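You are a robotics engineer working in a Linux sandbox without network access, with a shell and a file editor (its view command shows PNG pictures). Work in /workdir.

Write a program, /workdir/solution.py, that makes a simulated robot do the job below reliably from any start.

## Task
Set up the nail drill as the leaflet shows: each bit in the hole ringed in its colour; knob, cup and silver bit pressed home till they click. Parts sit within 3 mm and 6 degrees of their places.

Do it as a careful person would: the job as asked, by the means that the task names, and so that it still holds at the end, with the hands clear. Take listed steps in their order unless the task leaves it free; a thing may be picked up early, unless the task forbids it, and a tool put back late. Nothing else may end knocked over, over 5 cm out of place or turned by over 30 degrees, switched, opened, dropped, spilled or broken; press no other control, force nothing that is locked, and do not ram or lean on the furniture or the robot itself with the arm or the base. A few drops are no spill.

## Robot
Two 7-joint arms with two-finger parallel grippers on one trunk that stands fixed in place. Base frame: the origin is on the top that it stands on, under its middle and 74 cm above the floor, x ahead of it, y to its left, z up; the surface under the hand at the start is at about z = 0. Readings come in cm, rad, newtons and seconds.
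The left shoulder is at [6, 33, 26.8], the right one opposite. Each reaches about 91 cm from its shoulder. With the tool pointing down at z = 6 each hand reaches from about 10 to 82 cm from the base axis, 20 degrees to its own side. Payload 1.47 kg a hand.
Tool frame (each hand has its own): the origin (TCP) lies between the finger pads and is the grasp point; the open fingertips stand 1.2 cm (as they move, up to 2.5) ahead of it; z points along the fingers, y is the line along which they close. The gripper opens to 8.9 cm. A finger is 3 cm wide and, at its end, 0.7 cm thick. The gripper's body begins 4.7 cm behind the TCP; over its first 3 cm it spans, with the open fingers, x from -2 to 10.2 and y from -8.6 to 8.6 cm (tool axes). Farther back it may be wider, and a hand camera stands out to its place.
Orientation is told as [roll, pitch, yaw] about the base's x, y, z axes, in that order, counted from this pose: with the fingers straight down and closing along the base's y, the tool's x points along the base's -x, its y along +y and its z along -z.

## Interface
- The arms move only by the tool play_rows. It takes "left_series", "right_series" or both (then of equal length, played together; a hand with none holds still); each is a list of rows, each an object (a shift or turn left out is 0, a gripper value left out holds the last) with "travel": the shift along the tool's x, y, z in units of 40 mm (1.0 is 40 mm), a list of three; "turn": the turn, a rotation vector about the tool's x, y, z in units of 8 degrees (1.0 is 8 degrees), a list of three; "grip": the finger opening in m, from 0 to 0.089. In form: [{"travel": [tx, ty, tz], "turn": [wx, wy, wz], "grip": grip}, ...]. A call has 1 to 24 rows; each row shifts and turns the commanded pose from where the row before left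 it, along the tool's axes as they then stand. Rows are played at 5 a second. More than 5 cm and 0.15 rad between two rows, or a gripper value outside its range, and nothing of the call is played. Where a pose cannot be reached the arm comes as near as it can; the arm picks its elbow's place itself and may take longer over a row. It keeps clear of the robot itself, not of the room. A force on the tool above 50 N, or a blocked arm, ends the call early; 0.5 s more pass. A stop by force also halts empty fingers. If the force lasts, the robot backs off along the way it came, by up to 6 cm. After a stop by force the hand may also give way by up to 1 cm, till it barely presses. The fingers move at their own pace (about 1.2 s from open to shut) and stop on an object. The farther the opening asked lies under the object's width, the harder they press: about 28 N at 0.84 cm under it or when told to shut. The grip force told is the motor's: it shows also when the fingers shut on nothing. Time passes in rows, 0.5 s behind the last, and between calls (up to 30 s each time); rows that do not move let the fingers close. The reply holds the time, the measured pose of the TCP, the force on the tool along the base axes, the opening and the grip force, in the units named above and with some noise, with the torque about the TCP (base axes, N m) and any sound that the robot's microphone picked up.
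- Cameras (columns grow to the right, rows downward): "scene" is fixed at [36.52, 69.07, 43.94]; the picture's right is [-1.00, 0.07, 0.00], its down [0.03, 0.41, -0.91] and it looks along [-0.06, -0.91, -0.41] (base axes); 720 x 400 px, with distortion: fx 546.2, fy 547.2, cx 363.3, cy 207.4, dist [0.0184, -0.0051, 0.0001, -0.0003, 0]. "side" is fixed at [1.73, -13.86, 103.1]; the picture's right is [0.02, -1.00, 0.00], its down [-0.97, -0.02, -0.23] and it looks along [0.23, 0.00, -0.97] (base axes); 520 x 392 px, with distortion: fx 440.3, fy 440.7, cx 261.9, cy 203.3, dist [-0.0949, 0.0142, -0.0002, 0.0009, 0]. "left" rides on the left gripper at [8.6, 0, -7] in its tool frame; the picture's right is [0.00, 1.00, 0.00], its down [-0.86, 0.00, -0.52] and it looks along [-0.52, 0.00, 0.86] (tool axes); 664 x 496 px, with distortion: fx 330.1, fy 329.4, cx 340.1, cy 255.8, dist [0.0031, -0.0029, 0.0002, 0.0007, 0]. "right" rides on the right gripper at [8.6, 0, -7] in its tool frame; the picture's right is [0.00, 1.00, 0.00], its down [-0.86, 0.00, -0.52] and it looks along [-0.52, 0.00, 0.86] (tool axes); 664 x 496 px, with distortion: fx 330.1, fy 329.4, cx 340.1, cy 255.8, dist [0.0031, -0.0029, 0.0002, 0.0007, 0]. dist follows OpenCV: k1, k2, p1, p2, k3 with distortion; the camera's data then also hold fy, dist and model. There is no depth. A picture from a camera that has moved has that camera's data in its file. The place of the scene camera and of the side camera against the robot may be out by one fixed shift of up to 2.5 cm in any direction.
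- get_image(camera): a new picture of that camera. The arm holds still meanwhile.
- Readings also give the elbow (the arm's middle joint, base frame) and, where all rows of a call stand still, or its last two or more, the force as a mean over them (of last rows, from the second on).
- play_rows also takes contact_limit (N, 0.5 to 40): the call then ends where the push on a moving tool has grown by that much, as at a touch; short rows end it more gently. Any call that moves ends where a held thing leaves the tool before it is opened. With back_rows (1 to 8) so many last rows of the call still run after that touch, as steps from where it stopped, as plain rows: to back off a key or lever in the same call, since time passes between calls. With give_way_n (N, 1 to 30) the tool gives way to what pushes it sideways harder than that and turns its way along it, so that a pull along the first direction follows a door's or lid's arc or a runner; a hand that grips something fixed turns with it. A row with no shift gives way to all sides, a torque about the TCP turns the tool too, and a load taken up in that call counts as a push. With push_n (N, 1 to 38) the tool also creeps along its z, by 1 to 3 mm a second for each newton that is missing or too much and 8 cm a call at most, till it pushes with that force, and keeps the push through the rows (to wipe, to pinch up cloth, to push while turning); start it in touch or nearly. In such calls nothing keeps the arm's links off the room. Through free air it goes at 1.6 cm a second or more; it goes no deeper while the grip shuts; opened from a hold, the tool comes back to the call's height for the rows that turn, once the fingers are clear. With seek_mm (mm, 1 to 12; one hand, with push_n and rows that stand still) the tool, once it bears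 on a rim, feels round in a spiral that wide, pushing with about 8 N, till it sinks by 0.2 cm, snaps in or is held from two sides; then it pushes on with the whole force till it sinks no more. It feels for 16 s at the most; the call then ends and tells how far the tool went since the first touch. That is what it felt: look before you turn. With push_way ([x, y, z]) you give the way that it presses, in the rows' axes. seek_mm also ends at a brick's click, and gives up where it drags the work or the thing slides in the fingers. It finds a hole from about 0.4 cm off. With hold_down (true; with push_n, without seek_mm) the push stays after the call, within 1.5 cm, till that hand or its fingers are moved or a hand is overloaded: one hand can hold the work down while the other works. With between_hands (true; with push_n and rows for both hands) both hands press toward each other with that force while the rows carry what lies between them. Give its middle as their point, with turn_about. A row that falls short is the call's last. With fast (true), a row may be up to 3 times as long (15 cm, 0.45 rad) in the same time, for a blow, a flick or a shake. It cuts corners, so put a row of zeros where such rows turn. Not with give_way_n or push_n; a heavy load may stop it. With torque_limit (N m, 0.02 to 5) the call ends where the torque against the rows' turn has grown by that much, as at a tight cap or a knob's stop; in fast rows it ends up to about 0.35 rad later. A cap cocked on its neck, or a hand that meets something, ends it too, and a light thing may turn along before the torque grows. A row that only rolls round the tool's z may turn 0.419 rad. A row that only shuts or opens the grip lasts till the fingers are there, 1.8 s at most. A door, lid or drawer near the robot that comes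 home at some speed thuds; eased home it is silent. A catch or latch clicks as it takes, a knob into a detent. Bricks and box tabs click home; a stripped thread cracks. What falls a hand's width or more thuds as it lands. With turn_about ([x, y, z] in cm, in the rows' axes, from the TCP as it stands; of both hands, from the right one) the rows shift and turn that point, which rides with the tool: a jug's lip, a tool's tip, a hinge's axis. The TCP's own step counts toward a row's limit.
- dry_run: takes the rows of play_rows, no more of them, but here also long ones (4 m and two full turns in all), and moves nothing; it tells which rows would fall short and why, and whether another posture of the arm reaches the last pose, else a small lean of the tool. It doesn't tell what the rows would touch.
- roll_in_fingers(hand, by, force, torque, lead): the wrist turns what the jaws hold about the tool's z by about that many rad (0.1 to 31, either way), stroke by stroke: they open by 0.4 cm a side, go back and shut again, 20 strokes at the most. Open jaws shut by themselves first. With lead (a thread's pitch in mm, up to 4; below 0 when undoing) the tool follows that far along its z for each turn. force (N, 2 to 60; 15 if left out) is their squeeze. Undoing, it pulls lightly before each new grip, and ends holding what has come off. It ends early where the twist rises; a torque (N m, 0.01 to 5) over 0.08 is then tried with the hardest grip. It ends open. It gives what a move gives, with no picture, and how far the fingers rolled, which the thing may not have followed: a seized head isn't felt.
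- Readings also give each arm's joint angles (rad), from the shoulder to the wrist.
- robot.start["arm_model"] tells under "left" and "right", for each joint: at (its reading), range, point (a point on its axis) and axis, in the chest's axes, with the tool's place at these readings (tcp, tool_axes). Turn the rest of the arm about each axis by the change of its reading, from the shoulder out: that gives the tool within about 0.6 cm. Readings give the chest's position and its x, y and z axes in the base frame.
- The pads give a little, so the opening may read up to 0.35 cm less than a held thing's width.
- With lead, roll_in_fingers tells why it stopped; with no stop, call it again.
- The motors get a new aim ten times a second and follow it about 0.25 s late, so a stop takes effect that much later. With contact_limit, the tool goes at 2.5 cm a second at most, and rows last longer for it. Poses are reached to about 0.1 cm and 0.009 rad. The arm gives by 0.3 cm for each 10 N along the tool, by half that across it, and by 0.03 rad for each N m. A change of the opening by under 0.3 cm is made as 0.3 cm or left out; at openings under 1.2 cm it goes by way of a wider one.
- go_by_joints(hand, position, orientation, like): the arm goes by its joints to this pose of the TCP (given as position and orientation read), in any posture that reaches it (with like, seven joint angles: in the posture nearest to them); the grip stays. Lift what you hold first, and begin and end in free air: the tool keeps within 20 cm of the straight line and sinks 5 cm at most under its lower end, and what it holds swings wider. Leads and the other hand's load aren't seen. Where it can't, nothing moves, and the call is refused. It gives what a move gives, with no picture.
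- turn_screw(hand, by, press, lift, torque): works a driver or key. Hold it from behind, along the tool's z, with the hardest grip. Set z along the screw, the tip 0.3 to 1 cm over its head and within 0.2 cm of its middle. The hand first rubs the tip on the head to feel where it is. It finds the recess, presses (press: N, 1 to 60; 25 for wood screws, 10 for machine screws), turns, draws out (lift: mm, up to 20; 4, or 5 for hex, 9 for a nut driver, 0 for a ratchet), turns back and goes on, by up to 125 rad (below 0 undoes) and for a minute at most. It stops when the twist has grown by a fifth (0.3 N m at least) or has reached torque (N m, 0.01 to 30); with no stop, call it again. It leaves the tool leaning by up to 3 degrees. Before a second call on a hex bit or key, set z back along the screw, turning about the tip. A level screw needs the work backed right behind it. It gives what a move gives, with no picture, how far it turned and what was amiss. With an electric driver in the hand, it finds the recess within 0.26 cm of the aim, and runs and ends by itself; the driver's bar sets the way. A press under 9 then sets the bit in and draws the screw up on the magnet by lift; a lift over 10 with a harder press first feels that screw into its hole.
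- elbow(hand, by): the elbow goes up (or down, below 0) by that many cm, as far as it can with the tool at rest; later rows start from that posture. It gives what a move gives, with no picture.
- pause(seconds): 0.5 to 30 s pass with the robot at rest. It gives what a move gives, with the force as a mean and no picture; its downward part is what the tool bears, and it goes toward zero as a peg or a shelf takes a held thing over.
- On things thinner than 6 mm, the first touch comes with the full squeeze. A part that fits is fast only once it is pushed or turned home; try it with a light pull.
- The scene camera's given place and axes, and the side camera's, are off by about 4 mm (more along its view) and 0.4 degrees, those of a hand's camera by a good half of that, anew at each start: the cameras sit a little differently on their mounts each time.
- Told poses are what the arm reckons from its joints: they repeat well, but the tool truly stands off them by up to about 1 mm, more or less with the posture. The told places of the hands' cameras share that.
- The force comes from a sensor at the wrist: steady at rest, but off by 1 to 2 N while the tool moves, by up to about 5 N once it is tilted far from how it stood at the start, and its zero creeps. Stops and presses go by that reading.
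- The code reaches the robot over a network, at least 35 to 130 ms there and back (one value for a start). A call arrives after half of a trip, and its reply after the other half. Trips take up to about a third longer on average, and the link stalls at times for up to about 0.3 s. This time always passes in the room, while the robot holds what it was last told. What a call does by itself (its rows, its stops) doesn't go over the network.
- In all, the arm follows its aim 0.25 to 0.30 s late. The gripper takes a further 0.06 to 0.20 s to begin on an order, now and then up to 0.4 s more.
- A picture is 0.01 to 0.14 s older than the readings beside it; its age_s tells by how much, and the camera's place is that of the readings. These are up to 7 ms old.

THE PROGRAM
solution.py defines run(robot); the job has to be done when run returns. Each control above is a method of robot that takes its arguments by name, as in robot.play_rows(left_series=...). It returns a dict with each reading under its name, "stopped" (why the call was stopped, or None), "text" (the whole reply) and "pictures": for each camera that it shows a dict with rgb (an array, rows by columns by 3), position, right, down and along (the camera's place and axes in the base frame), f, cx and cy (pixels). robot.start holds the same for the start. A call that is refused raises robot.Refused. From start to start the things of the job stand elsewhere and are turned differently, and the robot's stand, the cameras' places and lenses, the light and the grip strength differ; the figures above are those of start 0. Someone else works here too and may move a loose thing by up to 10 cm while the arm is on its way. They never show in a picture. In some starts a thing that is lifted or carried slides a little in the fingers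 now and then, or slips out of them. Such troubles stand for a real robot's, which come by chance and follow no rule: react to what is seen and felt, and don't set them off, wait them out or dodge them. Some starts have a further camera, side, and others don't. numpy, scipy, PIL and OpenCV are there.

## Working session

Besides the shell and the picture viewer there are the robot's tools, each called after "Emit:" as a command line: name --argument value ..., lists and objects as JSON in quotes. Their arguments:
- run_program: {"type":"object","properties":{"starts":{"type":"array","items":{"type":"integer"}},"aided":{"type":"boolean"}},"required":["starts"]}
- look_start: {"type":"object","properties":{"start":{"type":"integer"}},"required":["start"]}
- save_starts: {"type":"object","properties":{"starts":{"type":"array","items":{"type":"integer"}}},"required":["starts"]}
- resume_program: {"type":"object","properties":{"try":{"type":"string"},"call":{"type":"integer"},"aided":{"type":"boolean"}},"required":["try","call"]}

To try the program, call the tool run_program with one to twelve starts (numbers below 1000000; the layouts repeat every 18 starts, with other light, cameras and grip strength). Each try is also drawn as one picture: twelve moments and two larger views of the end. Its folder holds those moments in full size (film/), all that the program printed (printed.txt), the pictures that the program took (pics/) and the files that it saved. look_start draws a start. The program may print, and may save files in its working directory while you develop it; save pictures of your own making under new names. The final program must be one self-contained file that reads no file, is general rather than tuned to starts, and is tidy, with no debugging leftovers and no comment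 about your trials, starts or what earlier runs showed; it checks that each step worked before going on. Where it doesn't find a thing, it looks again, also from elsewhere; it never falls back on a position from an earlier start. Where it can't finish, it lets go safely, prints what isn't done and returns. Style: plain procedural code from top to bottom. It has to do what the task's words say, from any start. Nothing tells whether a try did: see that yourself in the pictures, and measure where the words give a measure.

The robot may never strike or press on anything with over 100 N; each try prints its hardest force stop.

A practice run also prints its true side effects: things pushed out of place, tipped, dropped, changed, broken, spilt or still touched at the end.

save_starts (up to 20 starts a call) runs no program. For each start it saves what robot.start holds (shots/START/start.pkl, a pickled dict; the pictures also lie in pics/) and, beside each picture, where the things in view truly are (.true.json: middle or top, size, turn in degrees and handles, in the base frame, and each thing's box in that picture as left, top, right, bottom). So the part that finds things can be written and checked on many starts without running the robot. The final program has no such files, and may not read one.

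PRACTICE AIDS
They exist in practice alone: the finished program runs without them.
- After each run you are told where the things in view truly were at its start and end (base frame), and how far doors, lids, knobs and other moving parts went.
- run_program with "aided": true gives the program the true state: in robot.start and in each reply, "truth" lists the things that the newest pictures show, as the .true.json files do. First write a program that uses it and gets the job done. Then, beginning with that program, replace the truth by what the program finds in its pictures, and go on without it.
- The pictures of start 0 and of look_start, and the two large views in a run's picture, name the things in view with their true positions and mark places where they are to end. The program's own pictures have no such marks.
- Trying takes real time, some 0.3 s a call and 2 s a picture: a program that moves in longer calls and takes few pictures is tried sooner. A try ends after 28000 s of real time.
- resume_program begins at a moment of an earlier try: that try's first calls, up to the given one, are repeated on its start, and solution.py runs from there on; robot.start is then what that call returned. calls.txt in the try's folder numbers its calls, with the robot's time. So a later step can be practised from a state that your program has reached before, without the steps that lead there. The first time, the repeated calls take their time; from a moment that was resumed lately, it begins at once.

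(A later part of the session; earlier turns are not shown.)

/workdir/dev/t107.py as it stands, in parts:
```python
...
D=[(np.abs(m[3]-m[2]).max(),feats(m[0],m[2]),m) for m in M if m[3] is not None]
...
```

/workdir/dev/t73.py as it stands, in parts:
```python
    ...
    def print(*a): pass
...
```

```bash
cd /workdir; cat > dev/t108.py <<'E'
exec(open('/workdir/dev/t107.py').read().split("if __name__")[0])
dq=np.array([d[0] for d in D]); F={k:np.array([d[1][k] for d in D]) for k in D[0][1]}
for lo,hi in ((-99,-10),(-10,-5),(-5,-2),(-2,0),(0,2),(2,5),(5,10),(10,99)):
    s=(F['e_t']>=lo)&(F['e_t']<hi)
    print(lo,hi,s.sum(),(dq[s]>0.1).sum(),(dq[s]>0.25).sum(),(dq[s]>0.7).sum())
s=(F['e_t']>=0)&(dq>0.15)
for i in np.flatnonzero(s):
    m=D[i][2]; print(m[0],'from',m[1],'\n   goal',m[2],'\n   got ',m[3],{k:round(F[k][i],2) for k in ('e_t','e_w','sv','tz','ez','swiv')})
E
python dev/t108.py; cat dev/p4_cam.py; cat dev/p7_survey.py
```

```text
-99 -10 106 54 48 40
-10 -5 54 27 23 17
-5 -2 31 8 5 3
-2 0 24 5 2 0
0 2 26 1 1 0
2 5 47 3 1 0
5 10 70 4 2 1
10 99 476 18 1 1
left from [-1.72 -0.39  0.35  2.2   0.39 -0.11 -1.16] 
   goal [-2.9  -0.39  1.2   2.2   0.39 -0.21 -1.68] 
   got  [-2.91 -0.41  1.13  2.21 -0.02 -0.21 -1.3 ] {'e_t': np.float64(6.78), 'e_w': np.float64(8.43), 'sv': np.float64(0.06), 'tz': np.float64(47.87), 'ez': np.float64(54.65), 'swiv': np.float64(0.92)}
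left from [ 0.94 -0.08 -2.6   2.33 -1.3  -0.49 -1.88] 
   goal [-0.25  0.08 -0.69  2.13 -0.01 -0.18 -0.81] 
   got  [ 2.3  -0.09 -3.08  2.05  0.92 -0.21 -1.7 ] {'e_t': np.float64(17.58), 'e_w': np.float64(13.77), 'sv': np.float64(0.01), 'tz': np.float64(38.09), 'ez': np.float64(55.67), 'swiv': np.float64(1.0)}
left from [ 1.41 -0.5   1.15  2.02  2.89 -1.51 -2.46] 
   goal [ 1.53 -0.5   1.15  2.02  2.9  -1.51 -2.9 ] 
   got  [ 1.71 -0.36  1.11  2.03  2.81 -1.55 -2.74] {'e_t': np.float64(17.64), 'e_w': np.float64(0.11), 'sv': np.float64(0.09), 'tz': np.float64(35.86), 'ez': np.float64(53.49), 'swiv': np.float64(0.84)}
right from [-0.44 -0.7  -0.02  2.45 -0.01  1.19 -1.68] 
   goal [-0.72 -0.5   1.34  2.45  0.31 -0.68 -1.97] 
   got  [ 1.22 -0.34 -0.47  2.28 -2.41  0.6   0.11] {'e_t': np.float64(8.46), 'e_w': np.float64(15.89), 'sv': np.float64(0.07), 'tz': np.float64(44.64), 'ez': np.float64(53.1), 'swiv': np.float64(0.87)}
right from [ 1.07 -0.52 -1.53  2.28 -2.8   0.03  1.41] 
   goal [ 1.07  0.63 -1.36  1.83 -2.8   0.03  2.41] 
   got  [ 1.06  0.58 -1.35  1.85 -2.65  0.05  2.23] {'e_t': np.float64(19.58), 'e_w': np.float64(5.31), 'sv': np.float64(0.1), 'tz': np.float64(30.34), 'ez': np.float64(49.92), 'swiv': np.float64(0.79)}
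right from [-0.08 -0.18 -0.02  1.74 -2.71  0.1   1.14] 
   goal [-0.37  0.07 -0.02  1.74 -2.71  0.32  1.14] 
   got  [-0.21  0.07 -0.18  1.74 -2.73  0.31  1.17] {'e_t': np.float64(6.51), 'e_w': np.float64(0.73), 'sv': np.float64(0.06), 'tz': np.float64(49.12), 'ez': np.float64(55.63), 'swiv': np.float64(1.0)}
right from [-2.07  0.02  0.4   1.19 -1.77 -1.51  1.78] 
   goal [-2.07  0.02  0.89  1.47 -2.04 -1.51  1.78] 
   got  [-1.77  0.01  0.58  1.49 -2.02 -1.51  1.77] {'e_t': np.float64(0.76), 'e_w': np.float64(-10.61), 'sv': np.float64(0.06), 'tz': np.float64(55.26), 'ez': np.float64(56.02), 'swiv': np.float64(1.0)}
left from [-0.91  0.13  0.98  1.58  0.03  1.17 -0.87] 
   goal [-0.28  0.01  0.12  1.88  0.3   0.83 -1.63] 
   got  [-0.52  0.01  0.36  1.88  0.3   0.83 -1.62] {'e_t': np.float64(22.21), 'e_w': np.float64(3.44), 'sv': np.float64(0.11), 'tz': np.float64(33.84), 'ez': np.float64(56.06), 'swiv': np.float64(1.0)}
right from [ 0.39  0.02 -0.81  2.34 -1.81 -0.91 -0.78] 
   goal [ 0.39  0.02 -0.36  2.34 -1.81 -0.91 -0.96] 
   got  [ 0.57  0.02 -0.55  2.34 -1.8  -0.92 -0.96] {'e_t': np.float64(29.27), 'e_w': np.float64(18.67), 'sv': np.float64(0.08), 'tz': np.float64(26.75), 'ez': np.float64(56.02), 'swiv': np.float64(1.0)}
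left from [ 0.24 -0.46 -0.2   1.83 -2.44 -0.16 -0.64] 
   goal [ 0.07 -0.46  0.46  1.95 -2.9  -0.21 -0.54] 
   got  [ 0.05 -0.47  0.41  1.99 -2.54 -0.21 -0.93] {'e_t': np.float64(2.96), 'e_w': np.float64(-8.83), 'sv': np.float64(0.05), 'tz': np.float64(52.19), 'ez': np.float64(55.15), 'swiv': np.float64(0.94)}
right from [-0.56 -0.84 -0.03  2.03 -2.89 -1.61  2.  ] 
   goal [-1.14  0.14 -0.03  1.43 -2.9  -1.51  2.07] 
   got  [-1.01  0.14 -0.18  1.43 -2.88 -1.52  2.05] {'e_t': np.float64(16.64), 'e_w': np.float64(-7.79), 'sv': np.float64(0.1), 'tz': np.float64(38.48), 'ez': np.float64(55.12), 'swiv': np.float64(1.0)}


# ---------------------------------------------------------------- pictures

def told_camera(picture):
    axes = np.column_stack([picture["right"], picture["down"], picture["along"]])
    return frame(picture["position"], Rotation.from_matrix(axes).as_matrix())


def finger_mask(view, grow):
    """The pixels that the fingers of the camera's own hand cover."""
    mask = np.zeros(view["rgb"].shape[:2], np.uint8)
    shape = model("finger")
    knuckle = [(x, y, z) for x in (-1.5, 1.5) for y, z in ((-4.1, 0.3), (-4.1, 1.7), (-7, 0.2), (-7, 4.4), (-5.6, 3.2))]
    for pose in finger_poses(view["width"]):
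        for points in [shape["edge"][shape["edge owner"] == i] for i in range(3)] + [knuckle]:
            pixels = project(view, apply(view["tool"] @ pose, points))
            cv2.fillConvexPoly(mask, cv2.convexHull(np.round(pixels * 8).astype(np.int32)), 1, shift=3)
    mask[440:] = 1
    return cv2.dilate(mask, np.ones((2 * grow + 1, 2 * grow + 1), np.uint8)) > 0


def prepare(view):
    """Adds a smoothed picture of even brightness, and the pixels that are free of the fingers."""
    smooth = cv2.GaussianBlur(view["rgb"].astype(np.float32), (0, 0), 0.7)
    view["smooth"] = smooth * np.float32(150 / np.percentile(smooth[::4, ::4].max(2), 65))
    free = ~finger_mask(view, 3)
    free[:4], free[-4:], free[:, :4], free[:, -4:] = False, False, False, False
    view["free"] = free.astype(np.float32)
    return view


def look(hand):
    """A new picture of a hand's camera, with all that is needed to measure in it."""
    picture = W["robot"].get_image(camera=hand)["pictures"][hand]
    tool = told_camera(picture) @ inv(W["told mount"][hand])
    other = other_hand(hand)
    return prepare({"hand": hand, "rgb": np.asarray(picture["rgb"]), "tool": tool, "camera": tool @ W["mount"][hand],
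                    "focal": np.array([picture["f"], picture.get("fy", picture["f"])]),
                    "centre": np.array([picture["cx"], picture["cy"]]), "dist": picture.get("dist", np.zeros(5)),
                    "width": W["width"][hand], "q": dict(W["q"]),
                    "other hand": hand_slabs(W["tool"][other], W["width"][other])})


def project(view, points):
    """Pixels of points given in the base frame."""
    local = (points - view["camera"][:3, 3]) @ view["camera"][:3, :3]
    x, y = (np.clip(local[..., i] / np.maximum(local[..., 2], 0.01), -3, 3) for i in range(2))
    k1, k2, p1, p2 = view["dist"][:4]
    r2 = np.minimum(x * x + y * y, 2.5)
    gain = 1 + k1 * r2 + k2 * r2 * r2 + 2 * p1 * y + 2 * p2 * x
    return np.stack([x * gain + p2 * r2, y * gain + p1 * r2], -1) * view["focal"] + view["centre"]


def on_level(view, pixels, height):
    """Where the rays of pixels meet a level plane."""
    flat = (pixels - view["centre"]) / view["focal"]
    rays = np.concatenate([flat, np.ones(flat.shape[:-1] + (1,))], -1) @ view["camera"][:3, :3].T
    eye = view["camera"][:3, 3]
    return eye + rays * ((height - eye[2]) / np.minimum(rays[..., 2], -0.05))[..., None]


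def viewpoints(hand, eye, target, count=12):
    """Tool poses that put the camera at the eye, looking at the target, with the picture turned every way."""
    camera = axis_frame(eye, np.subtract(target, eye))
    mount = frame(turn=-0.17 * X) @ inv(W["mount"][hand])
    return np.array([camera @ frame(turn=Z * 2 * np.pi * i / count) @ mount for i in range(count)])


def stand_at(hand, tools, extra=0.0, reserved=()):
    """Brings the tool to the handiest of several poses in free air; tells whether one was in reach."""
    slabs = obstacles() + list(reserved)
    wrists = apply(tools, [-25 * Z])[:, 0]
    fits = (np.minimum(*hand_gaps(tools, W["width"][hand], slabs)) > 3) & (gaps(wrists, slabs) > 5)
    fits &= np.linalg.norm(wrists - W["arm"][hand]["point"][0], axis=1) < 70
    extra = np.where(fits, extra, np.inf)
    waiting = np.argsort(extra)[:fits.sum()]
    cost, q, toil = np.full(len(tools), np.inf), np.zeros((len(tools), 7)), np.zeros(len(tools))
    for failures in range(10):
        while len(waiting) and extra[waiting[0]] + 0.7 + failures < np.min(cost + failures * toil):
            these, waiting = waiting[:60], waiting[60:]
            cost[these], q[these] = postures(hand, tools[these, None], slabs)
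            cramped = np.clip(5 - arm_room(hand, q[these], slabs), 0, 5)
            cost[these] += extra[these] + cramped
            toil[these] = 0.4 * cramped + 0.6 * np.linalg.norm((q[these] - W["q"][hand])[:, :6], axis=1)
        best = np.argmin(cost + failures * toil)
        if not np.isfinite(cost[best]):
            break
        try:
            travel(hand, q[best])
            return True
        except Trouble as trouble:
            log("stand_at", trouble)  #DEV
            cost[np.linalg.norm(q[:, :4] - q[best, :4], axis=1) < 0.5] = np.inf
    return False


def begin(robot):
    """Sets out what is known at the start."""
    W.update({
        "robot": robot, "dice": np.random.default_rng(0), "clicks": 0, "faults": [],
        "tool": {}, "q": {}, "width": {},  # each hand's pose, joint angles and opening
        "held": {},  # each loaded hand's part and that part's pose in the tool frame
        "at": {}, "in": {},  # each known thing's pose, and the holder that it sits in
        "last seen": {},  # where a thing was before it fell, was laid aside or went missing
        "mistaken": [],  # where a part seemed to be but could not be taken
        "missed at": np.inf,  # where the last look before a grip did not show the part
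        "score": 0,  # how well the pictures bore out the last search
        "sure of ends": 0,  # the best such score for which way round the part lies
        "span": 0,  # the width of the part between the fingers
        "walls": [], "views": [], "table colour": {},
        "table": np.zeros(GROUND.shape[:2], bool),  # where on the ground grid the table has been seen
        "unseen": np.ones(GROUND.shape[:2]),  # how likely a part is to have been overlooked there
        "park": {},  # the posture in which each arm waits
        "been": {hand: [] for hand in HANDS},  # postures that have been passed
        "refused": {hand: [] for hand in HANDS},  # postures that an arm would not take
        "failed": {hand: [] for hand in HANDS}})  # tool poses that have failed on the present part
    read_arms(robot.start)
    note(robot.start)
    W["told mount"] = {hand: inv(W["tool"][hand]) @ told_camera(robot.start["pictures"][hand]) for hand in HANDS}
    W["mount"] = dict(W["told mount"])


# ---------------------------------------------------------------- the survey

GROUND = np.stack(np.meshgrid(np.arange(-12, 100, 2.0), np.arange(-86, 87, 2.0), [0.5]), -1)[:, :, 0]
LOOSE = ["rack", "block", "handpiece", "hood", "cup", "knob", "purple sleeve 1", "purple sleeve 2",
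         "orange sleeve 1", "orange sleeve 2"]


def calibrate(hand, views):
    """Finds how a hand's camera truly sits from where the fingers show at several openings."""
    free, best = np.ones_like(views[0]["free"]), 0.5
    free[410:] = 0
    for shift in (np.array(list(np.ndindex(7, 5, 5))) - (3, 2, 2)) * (0.14, 0.25, 0.45):
        camera = W["told mount"][hand] @ frame(shift)
        sights = [({**view, "camera": camera, "free": free, "other hand": []}, "finger", pose)
                  for view in views for pose in finger_poses(view["width"])]
        motion, borne, _ = align(sights, (0.25, 0.25, 0.3, 0.002, 0.002, 0.002), camera, spans=(8, 6, 4, 3, 2))
        if borne > best:
            best, W["mount"][hand] = borne, inv(motion) @ camera
    log("calib", hand, round(best, 2), (inv(W["told mount"][hand]) @ W["mount"][hand])[:3, 3])  #DEV


def wall(side, distance):
    return slab(frame((distance + 20) * side, Z * np.arctan2(side[1], side[0])), (40, 400, 200))


def find_leaflet(views):
    """The leaflet stands behind the drill's base and faces the same way."""
    dice, base = W["dice"], W["at"]["base"]
    guess, spread = np.array([[0, 22, 0.0]]), np.array([10, 7, 0.15])
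    for _ in range(7):
        tries = np.vstack([guess, guess[dice.integers(len(guess), size=300)] + dice.normal(0, spread, (300, 3))])
        poses = np.array([base @ frame((x, y, 0), Z * yaw) for x, y, yaw in tries])
        scores, seen = np.stack([agreement(view, "leaflet", poses, open_pixels(view)) for view in views], 1)
        score = np.sum(scores * seen, 0) / (seen.sum(0) + 0.2)
        guess, spread = tries[np.argsort(-score)[:10]], 0.6 * spread
    pose, borne, _ = fit(views, "leaflet", poses[score.argmax()], ON_TOP, others=occluders(), spans=(10, 6, 4, 3))
    log("leaflet", round(score.max(), 2), round(borne, 2), pp(pose))  #DEV
    return pose if score.max() > 0.4 and borne > 0.3 else None


def take_stock(views):
    """Notes which parts of the table the pictures show sharply; the wall stands at its edge behind the leaflet."""
    for view in views:
        pixels = project(view, GROUND)
        shown = sample(open_pixels(view), pixels) > 0.99
        distance = np.linalg.norm(GROUND - view["camera"][:3, 3], axis=2)
        W["unseen"] *= np.where(shown, np.clip(distance / 70, 0, 1) ** 3, 1)
        W["table"] |= ndimage.binary_opening(shown & (sample(likeness(view, "table"), pixels) > 0.7), np.ones((3, 3)))
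    back = max((X, Y, -Y), key=lambda side: side @ W["at"]["base"][:3, 1])
    edge = np.max(GROUND[W["table"]] @ back, initial=0)
    W["walls"] = [wall(back, max(edge, apply(W["at"]["leaflet"], (0, 15, 0)) @ back))]


def place_at(name, pose):
    """Notes where a thing stands; what sits in or on it goes along."""
    if name in W["at"]:
        for part, holder in W["in"].items():
            if holder == name and part in W["at"]:
                place_at(part, pose @ inv(W["at"][name]) @ W["at"][part])
    W["at"][name] = pose


def found_at(name, pose, holder=None):
    """Notes where a thing was seen, and what bears it."""
    place_at(name, spun_like(name, pose, W["at"].get(name, pose)))
    W["in"].pop(name, None)
    if holder:
        W["in"][name] = holder
    if name == "handpiece" and is_on_rest(pose):
        W["at"]["rest"] = rest_under(pose)


def identify(names, fresh):
    """Looks for the things that are not yet known in the newest pictures."""
    for name in names:
        pose = None if name in W["at"] else search(W["views"], name, fresh)
        if pose is not None:
            log("found", name, round(max(one[0] for one in W["found"]), 2), pp(pose))  #DEV
            found_at(name, pose)


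def look_over(hand, eyes, target, extra=0.0):
    """Takes a picture of the target from the handiest of several places; tells whether one was in reach."""
    tools = np.concatenate([viewpoints(hand, eye, target) for eye in eyes])
    if not stand_at(hand, tools, np.repeat(extra + np.zeros(len(eyes)), 12)):
        return False
    W["views"] = W["views"][-7:] + [look(hand)]
    return True


def find_station():
    """Finds the drill's base and the leaflet from high up, where nothing on the table can be in the way."""
    W["walls"] = [slab(frame((60, 0, 0)), (80, 300, 28)), wall(X, 70)]
    W["walls"] += [wall(SIDE[hand] * Y, 47) for hand in HANDS if SIDE[hand] * W["tool"][hand][1, 3] < 37]
    for hand in HANDS:
        move(hand, (shifted(W["tool"][hand], Z * max(1, 40 - W["tool"][hand][2, 3])), 4))
        views = [look(hand)]
        for width in (5, 2):
            set_width(hand, width)
            views.append(look(hand))
        set_width(hand, OPEN)
        calibrate(hand, views)
    order = sorted(HANDS, key=lambda hand: SIDE[hand] * W["tool"][hand][1, 3])
    for count, (eye, target) in enumerate((((33, 20, 48), (33, 16, 0)), ((40, 16, 48), (52, 14, 0)),
                                           ((36, 30, 46), (42, 38, 0)), ((26, 14, 46), (26, 4, 0)))):
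        for hand in order:
            look_over(hand, [np.multiply(eye, (1, SIDE[hand], 1))], np.multiply(target, (1, SIDE[hand], 1)))
        if count and W["views"]:
            W["at"].clear()
            identify(["base"], len(W["views"]))
            leaflet = find_leaflet(W["views"]) if W["at"] else None
            if leaflet is not None:
                W["at"]["leaflet"] = leaflet
                return take_stock(W["views"])
    raise Trouble("the drill's base and the leaflet were not found")


def hunt(names, near, spread):
    """Looks at the parts of the table that have not been seen sharply, until the things are found."""
    for count in range(20):
        if count in (0, 5, 12) and "rack" in W["at"] and (set(names) & set(RACKED)) - set(W["at"]):
            inspect_rack({0: 0.5, 5: -0.7, 12: 0.2}[count])
        missing = [name for name in names if name not in W["at"]]
        if not missing:
            return
        if count == 10:
            W["last seen"].update(dict.fromkeys(missing, near))
        slabs = obstacles()
        chance = W["unseen"] * (gaps(GROUND, slabs) > 0.5) * within_reach(GROUND) * np.where(W["table"], 1, 0.5)
        chance = chance / (1 + (np.linalg.norm(GROUND[..., :2] - near[:2], axis=2) / spread) ** 4)
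        target = GROUND.reshape(-1, 3)[(ndimage.gaussian_filter(chance, 3) * chance ** 0.3).argmax()]
        patch = np.linalg.norm(GROUND - target, axis=2) < 12
        eyes = target + np.array([(x, y, z) for x in (-13, 0, 13) for y in (-13, 0, 13) for z in (27, 36)])
        gain = np.array([chance[patch] @ ~blocked(GROUND[patch], eye, slabs).any(1) for eye in eyes])
        log("hunt", missing, target)  #DEV
        for hand in sorted(HANDS, key=lambda hand: -SIDE[hand] * target[1]):
            if not W["held"].get(hand):
                park(other_hand(hand))
                if look_over(hand, eyes, target, 4 * (1 - gain / (gain.max() + 1e-12)) + 0.05 * eyes[:, 2]):
                    take_stock(W["views"][-1:])
                    identify(missing, 1)
                    break
        W["unseen"][np.linalg.norm(GROUND - target, axis=2) < 7] *= 0.3


def find_parking(hand):
    """Takes a hand up and out to its own side, where it will wait whenever it is idle."""
    spots = np.multiply([(22, 50, 38), (28, 42, 40), (30, 35, 42), (32, 28, 44)], (1, SIDE[hand], 1))
    tools = np.array([frame(spot, rot(Z * yaw) @ TOOL_DOWN) for spot in spots for yaw in np.arange(8) * np.pi / 4])
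    if not stand_at(hand, tools, np.repeat(np.arange(len(spots)), 8)):
        raise Trouble(f"the {hand} arm cannot get out of the way")
    W["park"][hand] = W["q"][hand]


def idle_posture(hand, work):
    """How an arm waits while the other works at a place; if that is by its column, its shoulder turns away."""
    q = W["park"][hand]
    turned_away = np.array([1.9, -0.35, -2.0, 1.1, 0, 1.8, q[6]])
    near = np.linalg.norm((work - W["arm"][hand]["point"][0])[:2]) < 19
    return turned_away if near and gaps(robot_balls(hand, turned_away)[0], W["walls"]).min() > 8 else q


def has_way(hand, goal):
    return arm_room(hand, goal, TRUNK)[0] > 2 and route(hand, goal) is not None


def park(hand, work=np.zeros(3)):
    """Takes an idle arm out of the way; the other one gives room if need be."""
    goal, other = idle_posture(hand, work), other_hand(hand)
    if not has_way(hand, goal):
        travel(other, W["park"][other])
    travel(hand, goal)


def carry(hand, goal):
    """Takes a held part to a posture; the other arm makes way first if it can or must."""
    other = other_hand(hand)
    if has_way(other, W["park"][other]) or not has_way(hand, goal):
        park(other)
    travel(hand, goal)


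def look_closely(target, sides, distance):
    """A picture of a place from one of the given sides, by whichever hand gets there."""
    eyes = [target + distance * unit(side + Z * rise) for rise in (1.3, 2.5) for side in sides]
    for hand in sorted(HANDS, key=lambda hand: -SIDE[hand] * target[1]):
        if not W["held"].get(hand):
            park(other_hand(hand))
            extra = [9 * blocked([target], eye, occluders(), -1).any() + 0.1 * eye[2] for eye in eyes]
            if look_over(hand, eyes, target, np.array(extra)):
                return True
    return False


def inspect_rack(slant=0.0):
    """Looks at the rack from both its sides and notes what stands in it."""
    views = []
    for side in (1, -1):
        rack = W["at"]["rack"]
        if look_closely(apply(rack, Z * 3), [side * rack[:3, 1] + slant * rack[:3, 0]], 24):
            views.append(W["views"][-1])
            pose = search(views, "rack", near=rack[:3, 3], radius=11)
            if pose is not None:
                found_at("rack", pose)
            take_stock(views[-1:])
    for name in RACKED:
        pose = None if name in W["in"] else search_rack(views or W["views"], name)
        if pose is not None:
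            found_at(name, pose, "rack")


def survey():
    """Finds every part."""
    find_station()
    for hand in HANDS:
        find_parking(hand)
    identify(LOOSE, len(W["views"]))
    hunt(["rack"], W["at"]["base"][:3, 3], 40)
    if "rack" in W["at"]:
        inspect_rack()
    identify(LOOSE, 2)
    identify(RACKED, len(W["views"]))
    hunt(LOOSE + RACKED, W["at"]["base"][:3, 3], 40)
```

```bash
cd /workdir; cat dev/p8_work.py; cat dev/p9_job.py
```

```text
# ---------------------------------------------------------------- choosing a grip

# Where each part is held: the height on it, how far the fingertips reach past that, and its width there.
GRIPS = {"block": (1.7, 0.55, 5.0), "hood": (4.4, 1.2, 5.7), "knob": (1.05, 0.55, 2.76), "cup": (3.3, 1.0, 3.6),
         "handpiece": (6.3, 0.8, 2.4), "brush": (4.1, 0.8, 1.2), "purple sleeve": (1.45, 0.5, 1.3),
         "orange sleeve": (1.45, 0.5, 1.3), "green bit": (3.3, 0.6, 1.0), "yellow bit": (3.6, 0.75, 1.0),
         "pink bit": (3.05, 0.6, 0.9), "white bit": (3.25, 0.65, 0.8), "silver bit": (3.45, 0.7, 0.7),
         "red bit": (3.2, 0.6, 1.2), "blue bit": (3.15, 0.65, 1.1)}
PAD, GAPE, LET_GO = 3.1, 1.6, 0.7


def seat(holder, spot, mouth, depth, hole=True, click=False):
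    """Where a part belongs: in a hole of its holder or over a peg, whose mouth is at the given height."""
    return dict(holder=holder, foot=frame((*spot, mouth - depth)), depth=depth, hole=hole, click=click)


def home(place):
    return W["at"][place["holder"]] @ place["foot"]


def spins(name, count=16):
    """The turns about its own axis that leave a part the same."""
    count = {"block": 1, "hood": 2}.get(name, count)
    return np.array([frame(turn=Z * 2 * np.pi * i / count) for i in range(count)])


def spun_like(name, pose, like):
    """The same placing of a part, turned about its axis to be as near as can be to another."""
    turn = inv(pose) @ like
    angle = np.arctan2(turn[1, 0] - turn[0, 1], turn[0, 0] + turn[1, 1])
    step = {"base": 2 * np.pi, "block": 2 * np.pi, "hood": np.pi, "rack": np.pi}.get(name, 1e-6)
    return pose @ frame(turn=Z * step * np.round(angle / step))


def is_lying(pose):
    return bool(abs(pose[2, 2]) < 0.7)


def lowest_point(name, pose):
    return apply(pose, model(name)["edge"])[:, 2].min()


def corner_holds(hood):
    """Holds aslant at an upper corner of the overturned hood, by which it is stood on end and from there on its rim."""
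    roll = HOOD_ROLLS[np.argmax(np.round((hood @ HOOD_ROLLS)[:, 2, 2]))]
    holds = np.array([roll @ end @ frame((6.9, 0, 4.6), Y * (np.pi + tilt)) @ frame(turn=Z * flip)
                      for tilt, flip in np.radians([(33, 180), (35, 0), (45, 0)]) for end in spins("hood")])
    return holds, 2.0 * ((hood @ holds)[:, 2, 0] < 0), hood[None], GRIPS["hood"][2]


def manners(name, pose):
    """The manners of holding that are tried on a part that is hemmed in."""
    return ("usual", "askew", "by its ends") if is_lying(pose) and model(name)["reach"] < 4 else ("usual", "askew")


def end_holds(name, pose):
    """Holds straight from above with a finger at either end of a lying part, down to the pads' edge."""
    top = model(name)["edge"][:, 2].max()
    middle = middle_of(name, pose)
    above = middle[2] - lowest_point(name, pose)
    shifts = [(along, 0, min(above - 0.08, 1.0) - fingertip(top)) for along in (0, -0.7, 0.7, -1.2, 1.2)]
    heading = np.arctan2(pose[1, 2], pose[0, 2])
    tools = [frame(middle, rot(Z * (heading + side)) @ TOOL_DOWN) for side in (-np.pi / 2, np.pi / 2)]
    holds = np.array([inv(pose) @ tool @ frame(shift) for tool in tools for shift in shifts])
    return holds, 3 + np.abs(np.tile(shifts, (2, 1))[:, 0]), pose[None], top


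def ways_to_hold(name, pose, manner):
    """Tool poses in a part's own frame, what each costs, the part's poses that they apply to, and its width in them.

    The manner askew takes a part off its middle, or slantwise, so that it turns as the fingers shut.
    """
    if name == "hood" and pose[2, 2] < 0.7:
        return corner_holds(pose)
    if manner == "by its ends":
        return end_holds(name, pose)
    (height, deep, width), makeshift = GRIPS[kind(name)], manner == "askew"
    holds, costs = [], []

    def add(height, tilt, along, deep, flip, cost):
        for twist in (-0.7, -0.35, 0.35, 0.7) if makeshift and is_lying(pose) and width < 2 else (0,):
            slant = frame(Z * height, X * twist) @ frame(turn=Y * (np.pi - tilt))
            holds.append(slant @ frame((-along, 0, deep - fingertip(width)), Z * flip))
            costs.append(cost + 8 * abs(twist))

    if pose[2, 2] > 0.7:
        for tilt in np.radians([-22, 22, -35, 35] if makeshift else [0, -15, 15, -30, 30, -45]):
            for flip in (0, np.pi) if name == "block" else (0,):
                add(height + 0.7 * abs(tilt) * makeshift, tilt, -np.sign(tilt) * makeshift, deep, flip, 4 * abs(tilt))
        for along in (-6, -4.1, 4.1, 6) if makeshift and width > 4 else ():
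            for flip in (0, np.pi):
                add(height, 0, along, deep, flip, abs(along) / 2)
    if pose[2, 2] < -0.7:
        for tilt, along in ((122, 0), (211, -0.4)):
            add(0.3 * height, np.radians(tilt), along, 0.5 * deep, 0, 1)
    if holds:
        return np.array(holds), np.array(costs), pose @ spins(name), width
    pose = axis_frame(pose[:3, 3], pose[:3, 2])
    above = apply(pose, Z * height)[2] - lowest_point(name, pose) - (0.3 if width > 2 else 0.05)
    deep = min(deep, 0.65 * above)
    for lean in np.radians([-45, -30, -18, -8, 8, 16, 24, 32, 40, 48, 56]):
        sine = abs(np.sin(lean))
        inset = (above + 0.33 * (sine + np.cos(lean) - 1) - deep * np.cos(lean)) / sine
        along, tilt = np.sign(lean) * (min(inset, 2.2) - PAD / 2), np.arccos(pose[2, 2]) - lean
        for flip in (0, np.pi) if inset > 0.4 else ():
            add(height, tilt, along, deep, flip, 0.5 * (flip == 0))
            if lean < -0.2 and not name.endswith("bit"):
                add(height / 3, tilt, along, deep, flip, 2)
            if inset > 1.1 and width < 2:
                add(height, tilt, np.sign(lean) * (0.6 - PAD / 2), deep, flip, 1.5)
    return np.array(holds), np.array(costs), pose[None], width


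def best_paths(hand, paths, width, slabs, extra, work=np.zeros(3)):
    """The cost, the path and the first posture of the best path in each row; those that have failed cost more."""
    cost = hand_costs(paths.reshape(-1, *paths.shape[2:]), width, slabs).reshape(paths.shape[:2]) + extra
    for tool in W["failed"][hand]:
        off = np.linalg.norm((paths[:, :, 1] - tool)[..., :3, :] * (1, 1, 1, 0.15), axis=(2, 3))
        cost += 3 * np.exp(-(off / 0.6) ** 2)
    q, fits = np.zeros((*cost.shape, 7)), np.isfinite(cost)
    if fits.any():
        strain, q[fits] = postures(hand, paths[fits], slabs, idle_posture(other_hand(hand), work))
        cost[fits] += strain
    rows, best = np.arange(len(cost)), cost.argmin(1)
    return cost[rows, best], paths[rows, best], q[rows, best]


def pick_paths(poses, holds, length=4.5):
    """For each hold and each pose of a part: the tool above it, and at it.

    The hand comes aslant from a lying part's foot, and to a part on the table by one of the columns.
    """
    tools, upright = poses[None] @ holds[:, None], poses[0, 2, 2] > 0.7
    by_column = gaps(poses[0, :3, 3] * (1, 1, 0) + 4 * Z, KEEP_OUT) < 5 and not (upright and poses[0, 2, 3] > 0.2)
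    aslant = (holds[:, 2, 2] > 0.4)[:, None, None] & is_lying(poses[0]) | by_column
    back = np.where(aslant, -tools[..., :3, 2], poses[0, :3, 2] if upright else Z)
    return np.stack([shifted(tools, length * back), tools], 2)


def short_by(name, holds, place):
    """How far short of its seat a part has to be let go, for the fingers to stay clear."""
    corners = [(x, 0, fingertip(GRIPS[kind(name)][2]) - 0.33) for x in (0.33 - PAD / 2, PAD / 2 - 0.33)]
    tips = apply(holds, corners)[..., 2].min(1) - 0.33
    return np.maximum(0, place["depth"] * place["hole"] + 0.25 - tips)


def plan_placing(hand, name, holds, place):
    """For each hold, the best way down to the seat: cost, tool poses and first posture."""
    short = short_by(name, holds, place)
    heights = np.c_[0 * short + place["depth"] + (5.5 if name == "hood" else 4.5), short]
    paths = shifted(np.repeat((home(place) @ spins(name)[None] @ holds[:, None])[:, :, None], 2, 2),
                    heights[:, None, :, None] * home(place)[:3, 2])
    makeshift = (np.abs(holds[:, 0, 3]) > 4) | (np.abs(holds[:, 2, 1]) > 0.8)
    extra = np.where((short > place["depth"] - 0.45) | makeshift, np.inf, 2 * short)
    watcher = unit((W["arm"][other_hand(hand)]["point"][0] - home(place)[:3, 3])[:2])
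    askew = 1 - np.abs(paths[:, :, 0, :2, 1] @ watcher)
    eyes, mouth = (paths[:, :, 1] @ W["mount"][hand])[..., :3, 3], apply(home(place), Z * (place["depth"] + 0.4))
    blind = blocked(eyes.reshape(-1, 3), mouth, occluders((name,))).any(1).reshape(askew.shape)
    return best_paths(hand, paths, GRIPS[kind(name)][2] + LET_GO, obstacles((name,)), extra[:, None] + askew + blind)


def plan_fetch(name, pose, place, manner="usual"):
    """The hand, the hold and the opening with which a part can both be taken and be brought to its seat."""
    holds, costs, poses, width = ways_to_hold(name, pose, manner)
    length = 4.5 if manner == "usual" else 7.5
    ways, slabs, plans = pick_paths(poses, holds, length), obstacles((name,)), []
    tools = ways[:, :, 1].reshape(-1, 4, 4)
    for opening in (width + GAPE, width + GAPE / 2):
        free = hand_gaps(tools, width, slabs)[1] > 0.03
        if manner == "askew":
            free &= hand_gaps(tools, opening, slabs_of(name, pose))[1] > 0.03
        extra = np.where(free.reshape(ways.shape[:2]), costs[:, None], np.inf) + 1.5 * (opening < width + GAPE)
        for hand in HANDS:
            cost, paths, q = best_paths(hand, ways, opening, slabs, extra, pose[:3, 3])
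            fits = np.isfinite(cost)
            if place and fits.any():
                cost[fits] += plan_placing(hand, name, holds[fits], place)[0]
            best = cost.argmin()
            plans.append(dict(cost=cost[best], hand=hand, hold=holds[best], path=paths[best], q=q[best],
                              opening=opening, span=width, length=length))
        if min(plan["cost"] for plan in plans) < 5 or gaps(middle_of(name, pose), slabs) > 6:
            break
    return min(plans, key=lambda plan: plan["cost"])


def plan_roll(name):
    """The hand, the way down onto a lying part's top and the stroke that rolls it to where there is more room."""
    pose, slabs, (height, _, width) = W["at"][name], obstacles((name,)), GRIPS[kind(name)]
    skin, paths, strokes, gains = apply(pose, model(name)["skin"]), [], [], []
    beside = [one for one in slabs if gaps(middle_of(name, pose) + 0.5 * Z, [one]) < 12]
    for way in np.outer((1, -1), unit(np.cross(pose[:3, 2], Z))):
        for lead in (1.0, 0.5, 0, -0.4):
            for turn in (0, np.pi):
                top = apply(pose, Z * height) + Z * (width / 2 + 0.3 + fingertip(0))
                tool = frame(top - lead * way, rot(Z * (np.arctan2(way[1], way[0]) + turn)) @ TOOL_DOWN)
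                stroke = 2 * (1.15 + lead) * way
                room = [gaps(skin + share * stroke + 0.5 * Z, beside or slabs).clip(0, 4).mean() for share in (0, 0.5)]
                free = np.isfinite(hand_costs(shifted(np.array([[shifted(tool, 7 * Z), tool]]), stroke), 0, slabs)[0])
                paths.append([[shifted(tool, 7 * Z), tool]])
                strokes.append(stroke)
                gains.append([room[1] - room[0] if free and room[1] > room[0] else -np.inf])
    plans = []
    for hand in HANDS:
        cost, ways, q = best_paths(hand, np.array(paths), 0, slabs, -10 * np.array(gains), pose[:3, 3])
        best = cost.argmin()
        plans.append(dict(cost=cost[best], hand=hand, path=ways[best], q=q[best], stroke=strokes[best]))
    return min(plans, key=lambda plan: plan["cost"])


def rest_for(name, hold):
    """How a part in that hold is best left on the table: so that the hand comes from above."""
    if name == "hood":
        on_rim, on_end = resting_poses(name)
        rests = [on_rim, *(on_end @ spins(name)), *(on_rim @ HOOD_ROLLS)]
    else:
        kinds = {is_lying(rest): rest for rest in resting_poses(name)[::-1]
                 if lowest_point(name, rest) < 0.1 and rest[2, 2] > -0.7}
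        rests = sorted((rest @ roll for rest in kinds.values() for roll in spins(name, 72)),
                       key=lambda rest: (rest @ hold)[2, 2])
    return next((rest for rest in rests if (rest @ hold)[2, 2] < -0.45), np.eye(4))


def plan_aside(hand, name, place):
    """The way down to a bare spot of the table where the held part can be left and then be taken for its seat."""
    hold, slabs, dice = inv(W["held"][hand][1]), obstacles((name,)), W["dice"]
    room = np.minimum(gaps(GROUND, slabs), 2 * ndimage.distance_transform_edt(W["table"])).astype(np.float32)
    liking = np.minimum(room, 14) - 0.3 * np.linalg.norm(GROUND - (35, 0, 0), axis=2) + dice.normal(0, 3, room.shape)
    spots = GROUND[room > 7][np.argsort(-liking[room > 7])[:12]] * (1, 1, 0)
    rest = rest_for(name, hold)
    place = None if name == "hood" and rest[2, 2] < 0.7 else place
    poses = np.reshape([frame(spot, Z * yaw) @ rest for spot in spots for yaw in np.arange(8) * np.pi / 4], (-1, 4, 4))
    poses = poses[sample(room, (apply(poses, model(name)["skin"]) - GROUND[0, 0])[..., :2] / 2).min(1) > 4]
    plans = []
    if len(poses):
        balls = hand_balls(W["span"] + LET_GO)
        below = np.max(balls[:, 3] - apply(rest @ hold, balls[:, :3])[:, 2])
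        tools = shifted(poses @ hold, Z * np.clip(below, 0.15, 0.6))
        paths = np.stack([shifted(tools, 4.5 * Z), tools], 1)[:, None]
        cost, paths, q = best_paths(hand, paths, W["span"] + LET_GO, slabs, 0)
        for i in np.argsort(cost + dice.random(len(cost)))[:min(12, np.isfinite(cost).sum())]:
            plans.append(dict(cost=cost[i] + plan_fetch(name, poses[i], place)["cost"], path=paths[i], q=q[i]))
            if plans[-1]["cost"] < 4:
                break
    return min(plans, key=lambda plan: plan["cost"], default=dict(cost=np.inf))


# ---------------------------------------------------------------- taking a part

def review(view, wanted):
    """Measures the wanted part anew, and follows any other thing that has been moved."""
    for name, pose in list(W["at"].items()):
        if name not in W["in"] and name not in (wanted, "leaflet", "rest"):
            skip = (name,) + BENEATH.get(name, ())
            score, weight = judge([view], name, pose, skip)
            if weight[0] > 1 and (score[0] < 0.2 or name == W["in"].get(wanted)):
                moved = search([view], name, near=middle_of(name, pose), radius=11, least=0.45, loyalty=1.3)
                log("review", name, score, weight, pp(pose), "->", None if moved is None else pp(moved))  #DEV
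                if moved is not None:
                    found_at(name, moved)
    middle, holder, pose = middle_of(wanted, W["at"][wanted]), W["in"].get(wanted), None
    if holder == "rack":
        along = apply(inv(W["at"]["rack"]), middle)[0]
        pose = search_rack([view], wanted, [min(RACK_SLOTS, key=lambda x: abs(x - along))], 0.14)
    if pose is None:
        holder, pose = None, search([view], wanted, near=middle, radius=2)
    if pose is None:
< truncated lines 269-540 >
...e), W["sure of ends"] = tumbled, np.inf
    keep(views, [(name, seen), (place["holder"], W["at"][place["holder"]])])  #DEV
    if score > least:
        if name == "cup" and shows_closed_end(views, seen):
            seen = upended(name, seen)
        if name == "hood" and name in W["last seen"]:
            seen = by_red_band(views, seen, seen)
        W["held"][hand] = name, inv(W["tool"][hand]) @ seen
    log("  part vs seat", round(score, 2), pp(inv(home(place)) @ W["tool"][hand] @ W["held"][hand][1]))  #DEV
    return score


def off_axis(hand, place):
    """How far the held part's foot is off the seat's axis."""
    foot = apply(inv(home(place)) @ W["tool"][hand] @ W["held"][hand][1], [0 * Z, Z])
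    return np.linalg.norm(foot[:, :2], axis=1).max()


def has_slid(hand, grip):
    """Whether the held part sits so unlike an earlier grip that its way has to be planned anew."""
    change = inv(grip) @ W["held"][hand][1]
    return change[2, 2] < 0.985 or np.linalg.norm(change[:3, 3]) > 1.2


def measure_seated(hand, name, place):
    """Finds a part that has been let go at its seat; tells how high it stands over it."""
    angular = name in ("block", "hood")
    slack, stray = (0.1, 0.1, 0.15, 0.03, 0.03, 0.01 * angular), (0.15, 0.15, 0.5, 0.06, 0.06, 0.02 * angular)
    for least in (0.45, 0.4, 0.35):
        views = look_at_seat(hand, name, place, W["at"][name])
        axes = W["at"][name] @ frame(Z * place["depth"])
        seen, score = track(views, name, W["at"][name], axes, slack, stray, occluders((name,)), 10)
        keep(views, [(name, seen), (place["holder"], W["at"][place["holder"]])])  #DEV
        log("PLACED", name, round(score, 2), pp(inv(home(place)) @ seen))  #DEV
        offset = inv(home(place)) @ seen
        if name == "cup" and score > 0.3 and shows_closed_end(views, seen):
            found_at(name, upended(name, seen))
            raise Trouble("the cup stands upside down")
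        if score > least and np.linalg.norm(apply(offset, Z * place["depth"])[:2]) < 0.4:
            W["at"][name] = seen if name == "handpiece" else frame(seen[:3, 3], Z * yaw_of(seen))
            return offset[2, 3] + angular * max(0, 7.5 * abs(offset[2, 0]) - 0.1)
        if least > 0.35:
            watch(hand, name, place, W["tool"][hand], shifted(W["tool"][hand], -4.5 * Z), anew=True)
    forget(name, seen[:3, 3])
    raise Trouble(f"the {name} is not seen in its place")


# ---------------------------------------------------------------- putting a part in its place

def bring_over(hand, name, place, limit):
    """Carries a part over its seat, with the other hand watching; if that costs over the limit, it is laid aside."""
    for _ in range(3):
        grip = W["held"][hand][1]
        cost, paths, q = plan_placing(hand, name, inv(grip)[None], place)
        if cost[0] > limit:
            break
        W["trying"] = hand, paths[0, 1]
        carry(hand, q[0])
        for anew in (False, True):
            watch(hand, name, place, tool_for(hand, place, place["depth"] + 0.7), tool_for(hand, place, 0), anew)
            if measure_grip(hand, place, first=True) > 0.35:
                break
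        path = np.array([[tool_for(hand, place, place["depth"] + 4.5), tool_for(hand, place, lowest(hand, place))]])
        if not has_slid(hand, grip) and np.isfinite(hand_costs(path, W["width"][hand] + LET_GO, obstacles((name,)))[0]):
            return steady(move(hand, (tool_for(hand, place, place["depth"] + 4), 0.8)), name)
    lay_aside(hand, name, place)
    raise Trouble(f"the {name} has to be taken anew")


def lowest(hand, place):
    """How near to its seat the held part can be brought."""
    name, grip = W["held"][hand]
    return short_by(name, inv(grip)[None], place)[0]


def downward(hand, place):
    return (W["tool"][hand][:3, :3].T @ -home(place)[:3, 2]).tolist()


def insert(hand, name, place):
    """Lowers a part into or onto its seat by feel, aiming anew where it lands on the rim."""
    depth, slim, grip = place["depth"], name.endswith("bit"), W["held"][hand][1]
    aims = np.array([(0, 0), (0, 0), (0, 0), (1, 0), (-1, 0), (0, 0.8), (0, -0.8)]) * (0.15 if slim else 0.06)
    for count, aim in enumerate(aims[:3] if name in W["last seen"] and not slim else aims):
        if count == 2:
            watch(hand, name, place, tool_for(hand, place, depth + 0.7), tool_for(hand, place, 0), anew=True)
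        for _ in range(3):
            if has_slid(hand, grip):
                raise Trouble(f"the {name} has slid in the fingers")
            if move(hand, (tool_for(hand, place, depth + 0.8), 0.5), contact_limit=6)["stopped"] == "out of reach":
                raise Trouble(f"the arm does not get the {name} to its place")
            measure_grip(hand, place)
            if off_axis(hand, place) < 0.2:
                break
        end = lowest(hand, place) if lowest(hand, place) > 0.2 else -0.25
        legs = [(depth + 0.35, 0.25), (max(depth - 0.5, end), 0.12)]
        legs += [(height, step) for height, step in ((end + 0.55, 0.3), (end, 0.12)) if height < depth - 0.5]
        move(hand, *[(tool_for(hand, place, height, aim), step) for height, step in legs], contact_limit=7)
        log("  inserted to", round(height_over(hand, place), 2), "short", round(lowest(hand, place), 2), "of", depth, pp(inv(home(place)) @ W["tool"][hand] @ W["held"][hand][1]))  #DEV
        if height_over(hand, place) > depth - 0.3 and is_held(hand) and not slim:
            reply = play(hand, [{}] * 4, push_n=8, seek_mm=3, push_way=downward(hand, place))
            log("  sought to", round(height_over(hand, place), 2), pp(inv(home(place)) @ W["tool"][hand] @ W["held"][hand][1]), said(reply))  #DEV
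        if height_over(hand, place) < depth - 0.3:
            hidden_in_seat = measure_grip(hand, place, 0.45) <= 0.45
            if hidden_in_seat or off_axis(hand, place) < 0.4 and height_over(hand, place) < depth - 0.2:
                return
        rise_clear(hand, max(1.4, depth + 0.6 - height_over(hand, place)))
    raise Trouble(f"the {name} does not go in")


def press_on_top(hand, name, place, force):
    """Pushes a part that stands in its seat with the fingertips."""
    width, pose = max(0.0, GRIPS[kind(name)][2] - 1.3) * (name == "cup"), home(place)
    top = apply(W["at"][name], Z * model(name)["edge"][:, 2].max())
    holds = np.array([frame(turn=Y * (np.pi - tilt)) @ frame(-Z * fingertip(width)) for tilt in (0, -0.1, 0.1)])
    paths = pick_paths(frame(top + 0.3 * Z, pose[:3, :3]) @ spins(name), holds)
    cost, paths, q = best_paths(hand, paths, width, obstacles((name,)), np.array([[0], [1], [1]]))
    if np.isfinite(cost.min()):
        park(other_hand(hand))
        travel(hand, q[cost.argmin()])
        set_width(hand, width)
        tool = paths[cost.argmin(), 1]
        move(hand, (shifted(tool, Z * 0.3), 0.5), (shifted(tool, Z * -0.8), 0.12), contact_limit=4)
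        reply = play(hand, [{}] * 8, push_n=force, push_way=downward(hand, place))
        log("  pressed on top", force, W["tool"][hand][:3, 3] - tool[:3, 3], said(reply)[1:])  #DEV
        rise_clear(hand, 4)
        set_width(hand, GRIPS[kind(name)][2] + GAPE)
        watch(hand, name, place, W["tool"][hand], W["tool"][hand])


def deliver(hand, name, place):
    """Puts the held part home, lets go and checks it; one that stands proud is pushed again."""
    clicks = W["clicks"]
    insert(hand, name, place)
    for force in (10, 18, 28):
        if hand in W["held"]:
            for push in (22, 34) if place["click"] else (force,):
                if W["clicks"] == clicks if place["click"] else height_over(hand, place) > lowest(hand, place) + 0.2:
                    reply = play(hand, [{}] * 8, push_n=push, push_way=downward(hand, place))
                    log("  pressed", push, "to", round(height_over(hand, place), 2), said(reply)[1:])  #DEV
            short, grip = lowest(hand, place), W["held"].pop(hand)[1]
            found_at(name, spun_like(name, home(place), W["tool"][hand] @ grip), place["holder"])
            set_width(hand, GRIPS[kind(name)][2] + LET_GO)
            rise_clear(hand, 6.5 if name in ("hood", "handpiece") else 4.5)
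        else:
            press_on_top(hand, name, place, force + 10)
        proud = measure_seated(hand, name, place)
        if place["click"] and W["clicks"] > clicks and proud < 0.3:
            return place_at(name, home(place))
        if not place["click"] and proud < 0.2:
            return
        if force < 28 and not place["click"]:
            tool = shifted(W["at"][name] @ inv(grip), Z * max(0, short - proud))
            move(hand, (shifted(tool, Z * 3.5), 1.5))
            move(hand, (tool, 0.3), contact_limit=5)
            set_width(hand, 0)
            W["held"][hand] = name, inv(W["tool"][hand]) @ W["at"].pop(name)
    W["faults"].append(f"the {name} is not pressed home")


def recover():
    """Lifts a held part clear after a mishap, and notes if it has left the fingers."""
    for hand, (name, _) in list(W["held"].items()):
        set_width(hand, 0)
        if not is_held(hand):
            forget(name, W["tool"][hand][:3, 3])
            del W["held"][hand]
            set_width(hand, W["span"] + GAPE)
        if free_room(hand, W["q"][hand], obstacles((name,)))[0] < 2.5:
            rise_clear(hand, 6)


def locate(name, doubted):
    """Looks for a part unless its place is known; where that is doubted, first anywhere else."""
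    if doubted and name in W["at"]:
        W["mistaken"] = [(name, middle_of(name, W["at"][name]))]
        forget(name, W["mistaken"][0][1])
    hunt([name], W["last seen"].get(name, W["at"]["base"][:3, 3]), 15)
    if name not in W["at"] and W["mistaken"]:
        forget(name, W["mistaken"].pop()[1])
        locate(name, False)
    return name in W["at"]


def set_in(name, place):
    """Gets one part into its place, in several attempts if need be; a hold that has failed twice is given up."""
    W.update({"failed": {hand: [] for hand in HANDS}, "mistaken": [], "sure of ends": 0, "missed at": np.inf})
    taken = 0
    for attempt in range(12):
        try:
            if not W["held"]:
                if attempt == 4 and name in W["at"]:
                    forget(name, W["at"][name][:3, 3])
                if not locate(name, attempt == 7):
                    return W["faults"].append(f"the {name} is not found")
                taken = attempt
                fetch(name, place)
            hand = next(iter(W["held"]))
            bring_over(hand, name, place, 9 + 2 * attempt if (attempt - taken) % 3 < 2 else -1)
            return deliver(hand, name, place)
        except (Trouble, W["robot"].Refused) as trouble:
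            log("TROUBLE", trouble)  #DEV
            print(trouble)
            if "trying" in W:
                hand, tool = W.pop("trying")
                W["failed"][hand].append(tool)
            recover()
    raise Trouble(f"the {name} could not be set in")


def ring_colours(view, block):
    """The colour of each ring on the block at a pose, in the order of the holes; None if they are not all there."""
    rings = np.c_[HOLES, [BLOCK_TOP] * len(HOLES)][:, None] + circle(0.55)
    pixels = project(view, apply(fit([view], "block", block, ON_TOP)[0], rings))
    tints = np.median(sample(shades(view), pixels), axis=1)[:, 1:]
    unlike = np.linalg.norm(tints[:, None] - [COLOURS[colour][1:3] for colour in RINGS], axis=2)
    holes, chosen = linear_sum_assignment(unlike ** 2)
    log("rings", [RINGS[i] for i in chosen], unlike[holes, chosen], tints.ravel())  #DEV
    return [RINGS[i] for i in chosen] if unlike[holes, chosen].max() < 0.6 else None


def read_rings():
    """The seat of each bit, by the colours of the rings; a block that sits the wrong way round is turned."""
    for turn in (0, 0.4, 0.2):
        block, sides = W["at"].get("block"), circle(1, 8) @ rot(Z * turn).T
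        if block is not None and look_closely(apply(block, Z * BLOCK_TOP), sides, 22):
            colours = ring_colours(W["views"][-1], block)
            if colours:
                return {colour + " bit": seat("block", hole, BLOCK_TOP, 1.5) for colour, hole in zip(colours, HOLES)}
            if ring_colours(W["views"][-1], reversed_pose("block", block)):
                found_at("block", reversed_pose("block", block))
                set_in("block", SEATS["block"])
    raise Trouble("the rings on the block cannot be read")


def let_go_safely():
    """Puts down whatever is still held."""
    for hand, (name, grip) in list(W["held"].items()):
        try:
            lay_aside(hand, name, None)
        except Trouble:
            set_down(hand, shifted(W["tool"][hand], -Z * lowest_point(name, W["tool"][hand] @ grip)))


SEATS = {"block": seat("base", RECESS, BASE_TOP, 0.6),
         "orange sleeve 1": seat("block", PEGS[0], BLOCK_TOP + 1.4, 1.4, hole=False),
         "purple sleeve 1": seat("block", PEGS[2], BLOCK_TOP + 1.4, 1.4, hole=False),
         "orange sleeve 2": seat("block", PEGS[1], BLOCK_TOP + 1.4, 1.4, hole=False),
         "purple sleeve 2": seat("block", PEGS[3], BLOCK_TOP + 1.4, 1.4, hole=False),
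         "hood": seat("block", (0, 0), BLOCK_TOP, 1.4, hole=False),
         "knob": seat("base", SHAFT, BASE_TOP + 1, 0.95, hole=False, click=True),
         "brush": seat("base", BRUSH_HOLE, BASE_TOP, 1.8),
         "cup": seat("base", WELL, BASE_TOP, 0.8, click=True),
         "handpiece": seat("cup", (0, 0), 4.4, 4),
         "silver bit": seat("handpiece", (0, 0), 12, 1.6, click=True)}
BITS = ["red bit", "blue bit", "green bit", "yellow bit", "pink bit", "white bit"]


def run(robot):
    steps, seats = ["block"] + BITS + list(SEATS)[1:], dict(SEATS)
    if not resumed(robot):  #DEV
        begin(robot)
    else:  #DEV
        steps = W.get("steps") or [name for name in steps if name not in W["done"]]  #DEV
        seats.update(W.get("seats") or {c + " bit": seat("block", HOLES[i], BLOCK_TOP, 1.5) for i, c in enumerate("green yellow pink blue white red".split())}, **SEATS)  #DEV
    try:
        if not RESUME:  #DEV
            survey()
            steps[1:7] = sorted(BITS, key=lambda name: not is_lying(W["at"].get(name, np.eye(4))))
        while steps:
            W["steps"], W["seats"] = steps, seats  #DEV
            checkpoint()  #DEV
            if steps[0] not in seats:
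                seats.update(read_rings())
            if seats[steps[0]]["holder"] not in W["at"]:
                raise Trouble(f"the {steps[0]} has nothing to go into")
            set_in(steps[0], seats[steps[0]])
            steps.pop(0)
        for hand in HANDS:
            park(hand)
    except (Trouble, robot.Refused) as trouble:
        W["faults"].append(str(trouble))
        let_go_safely()
    except Exception:  #DEV
        log(_tb.format_exc())  #DEV
    faults = W["faults"] + [f"the {name} is not set in" for name in steps]
    print("Not done: " + "; ".join(faults) if faults else "The nail drill is set up.")
    log("END", faults[:3], len(faults))  #DEV
```

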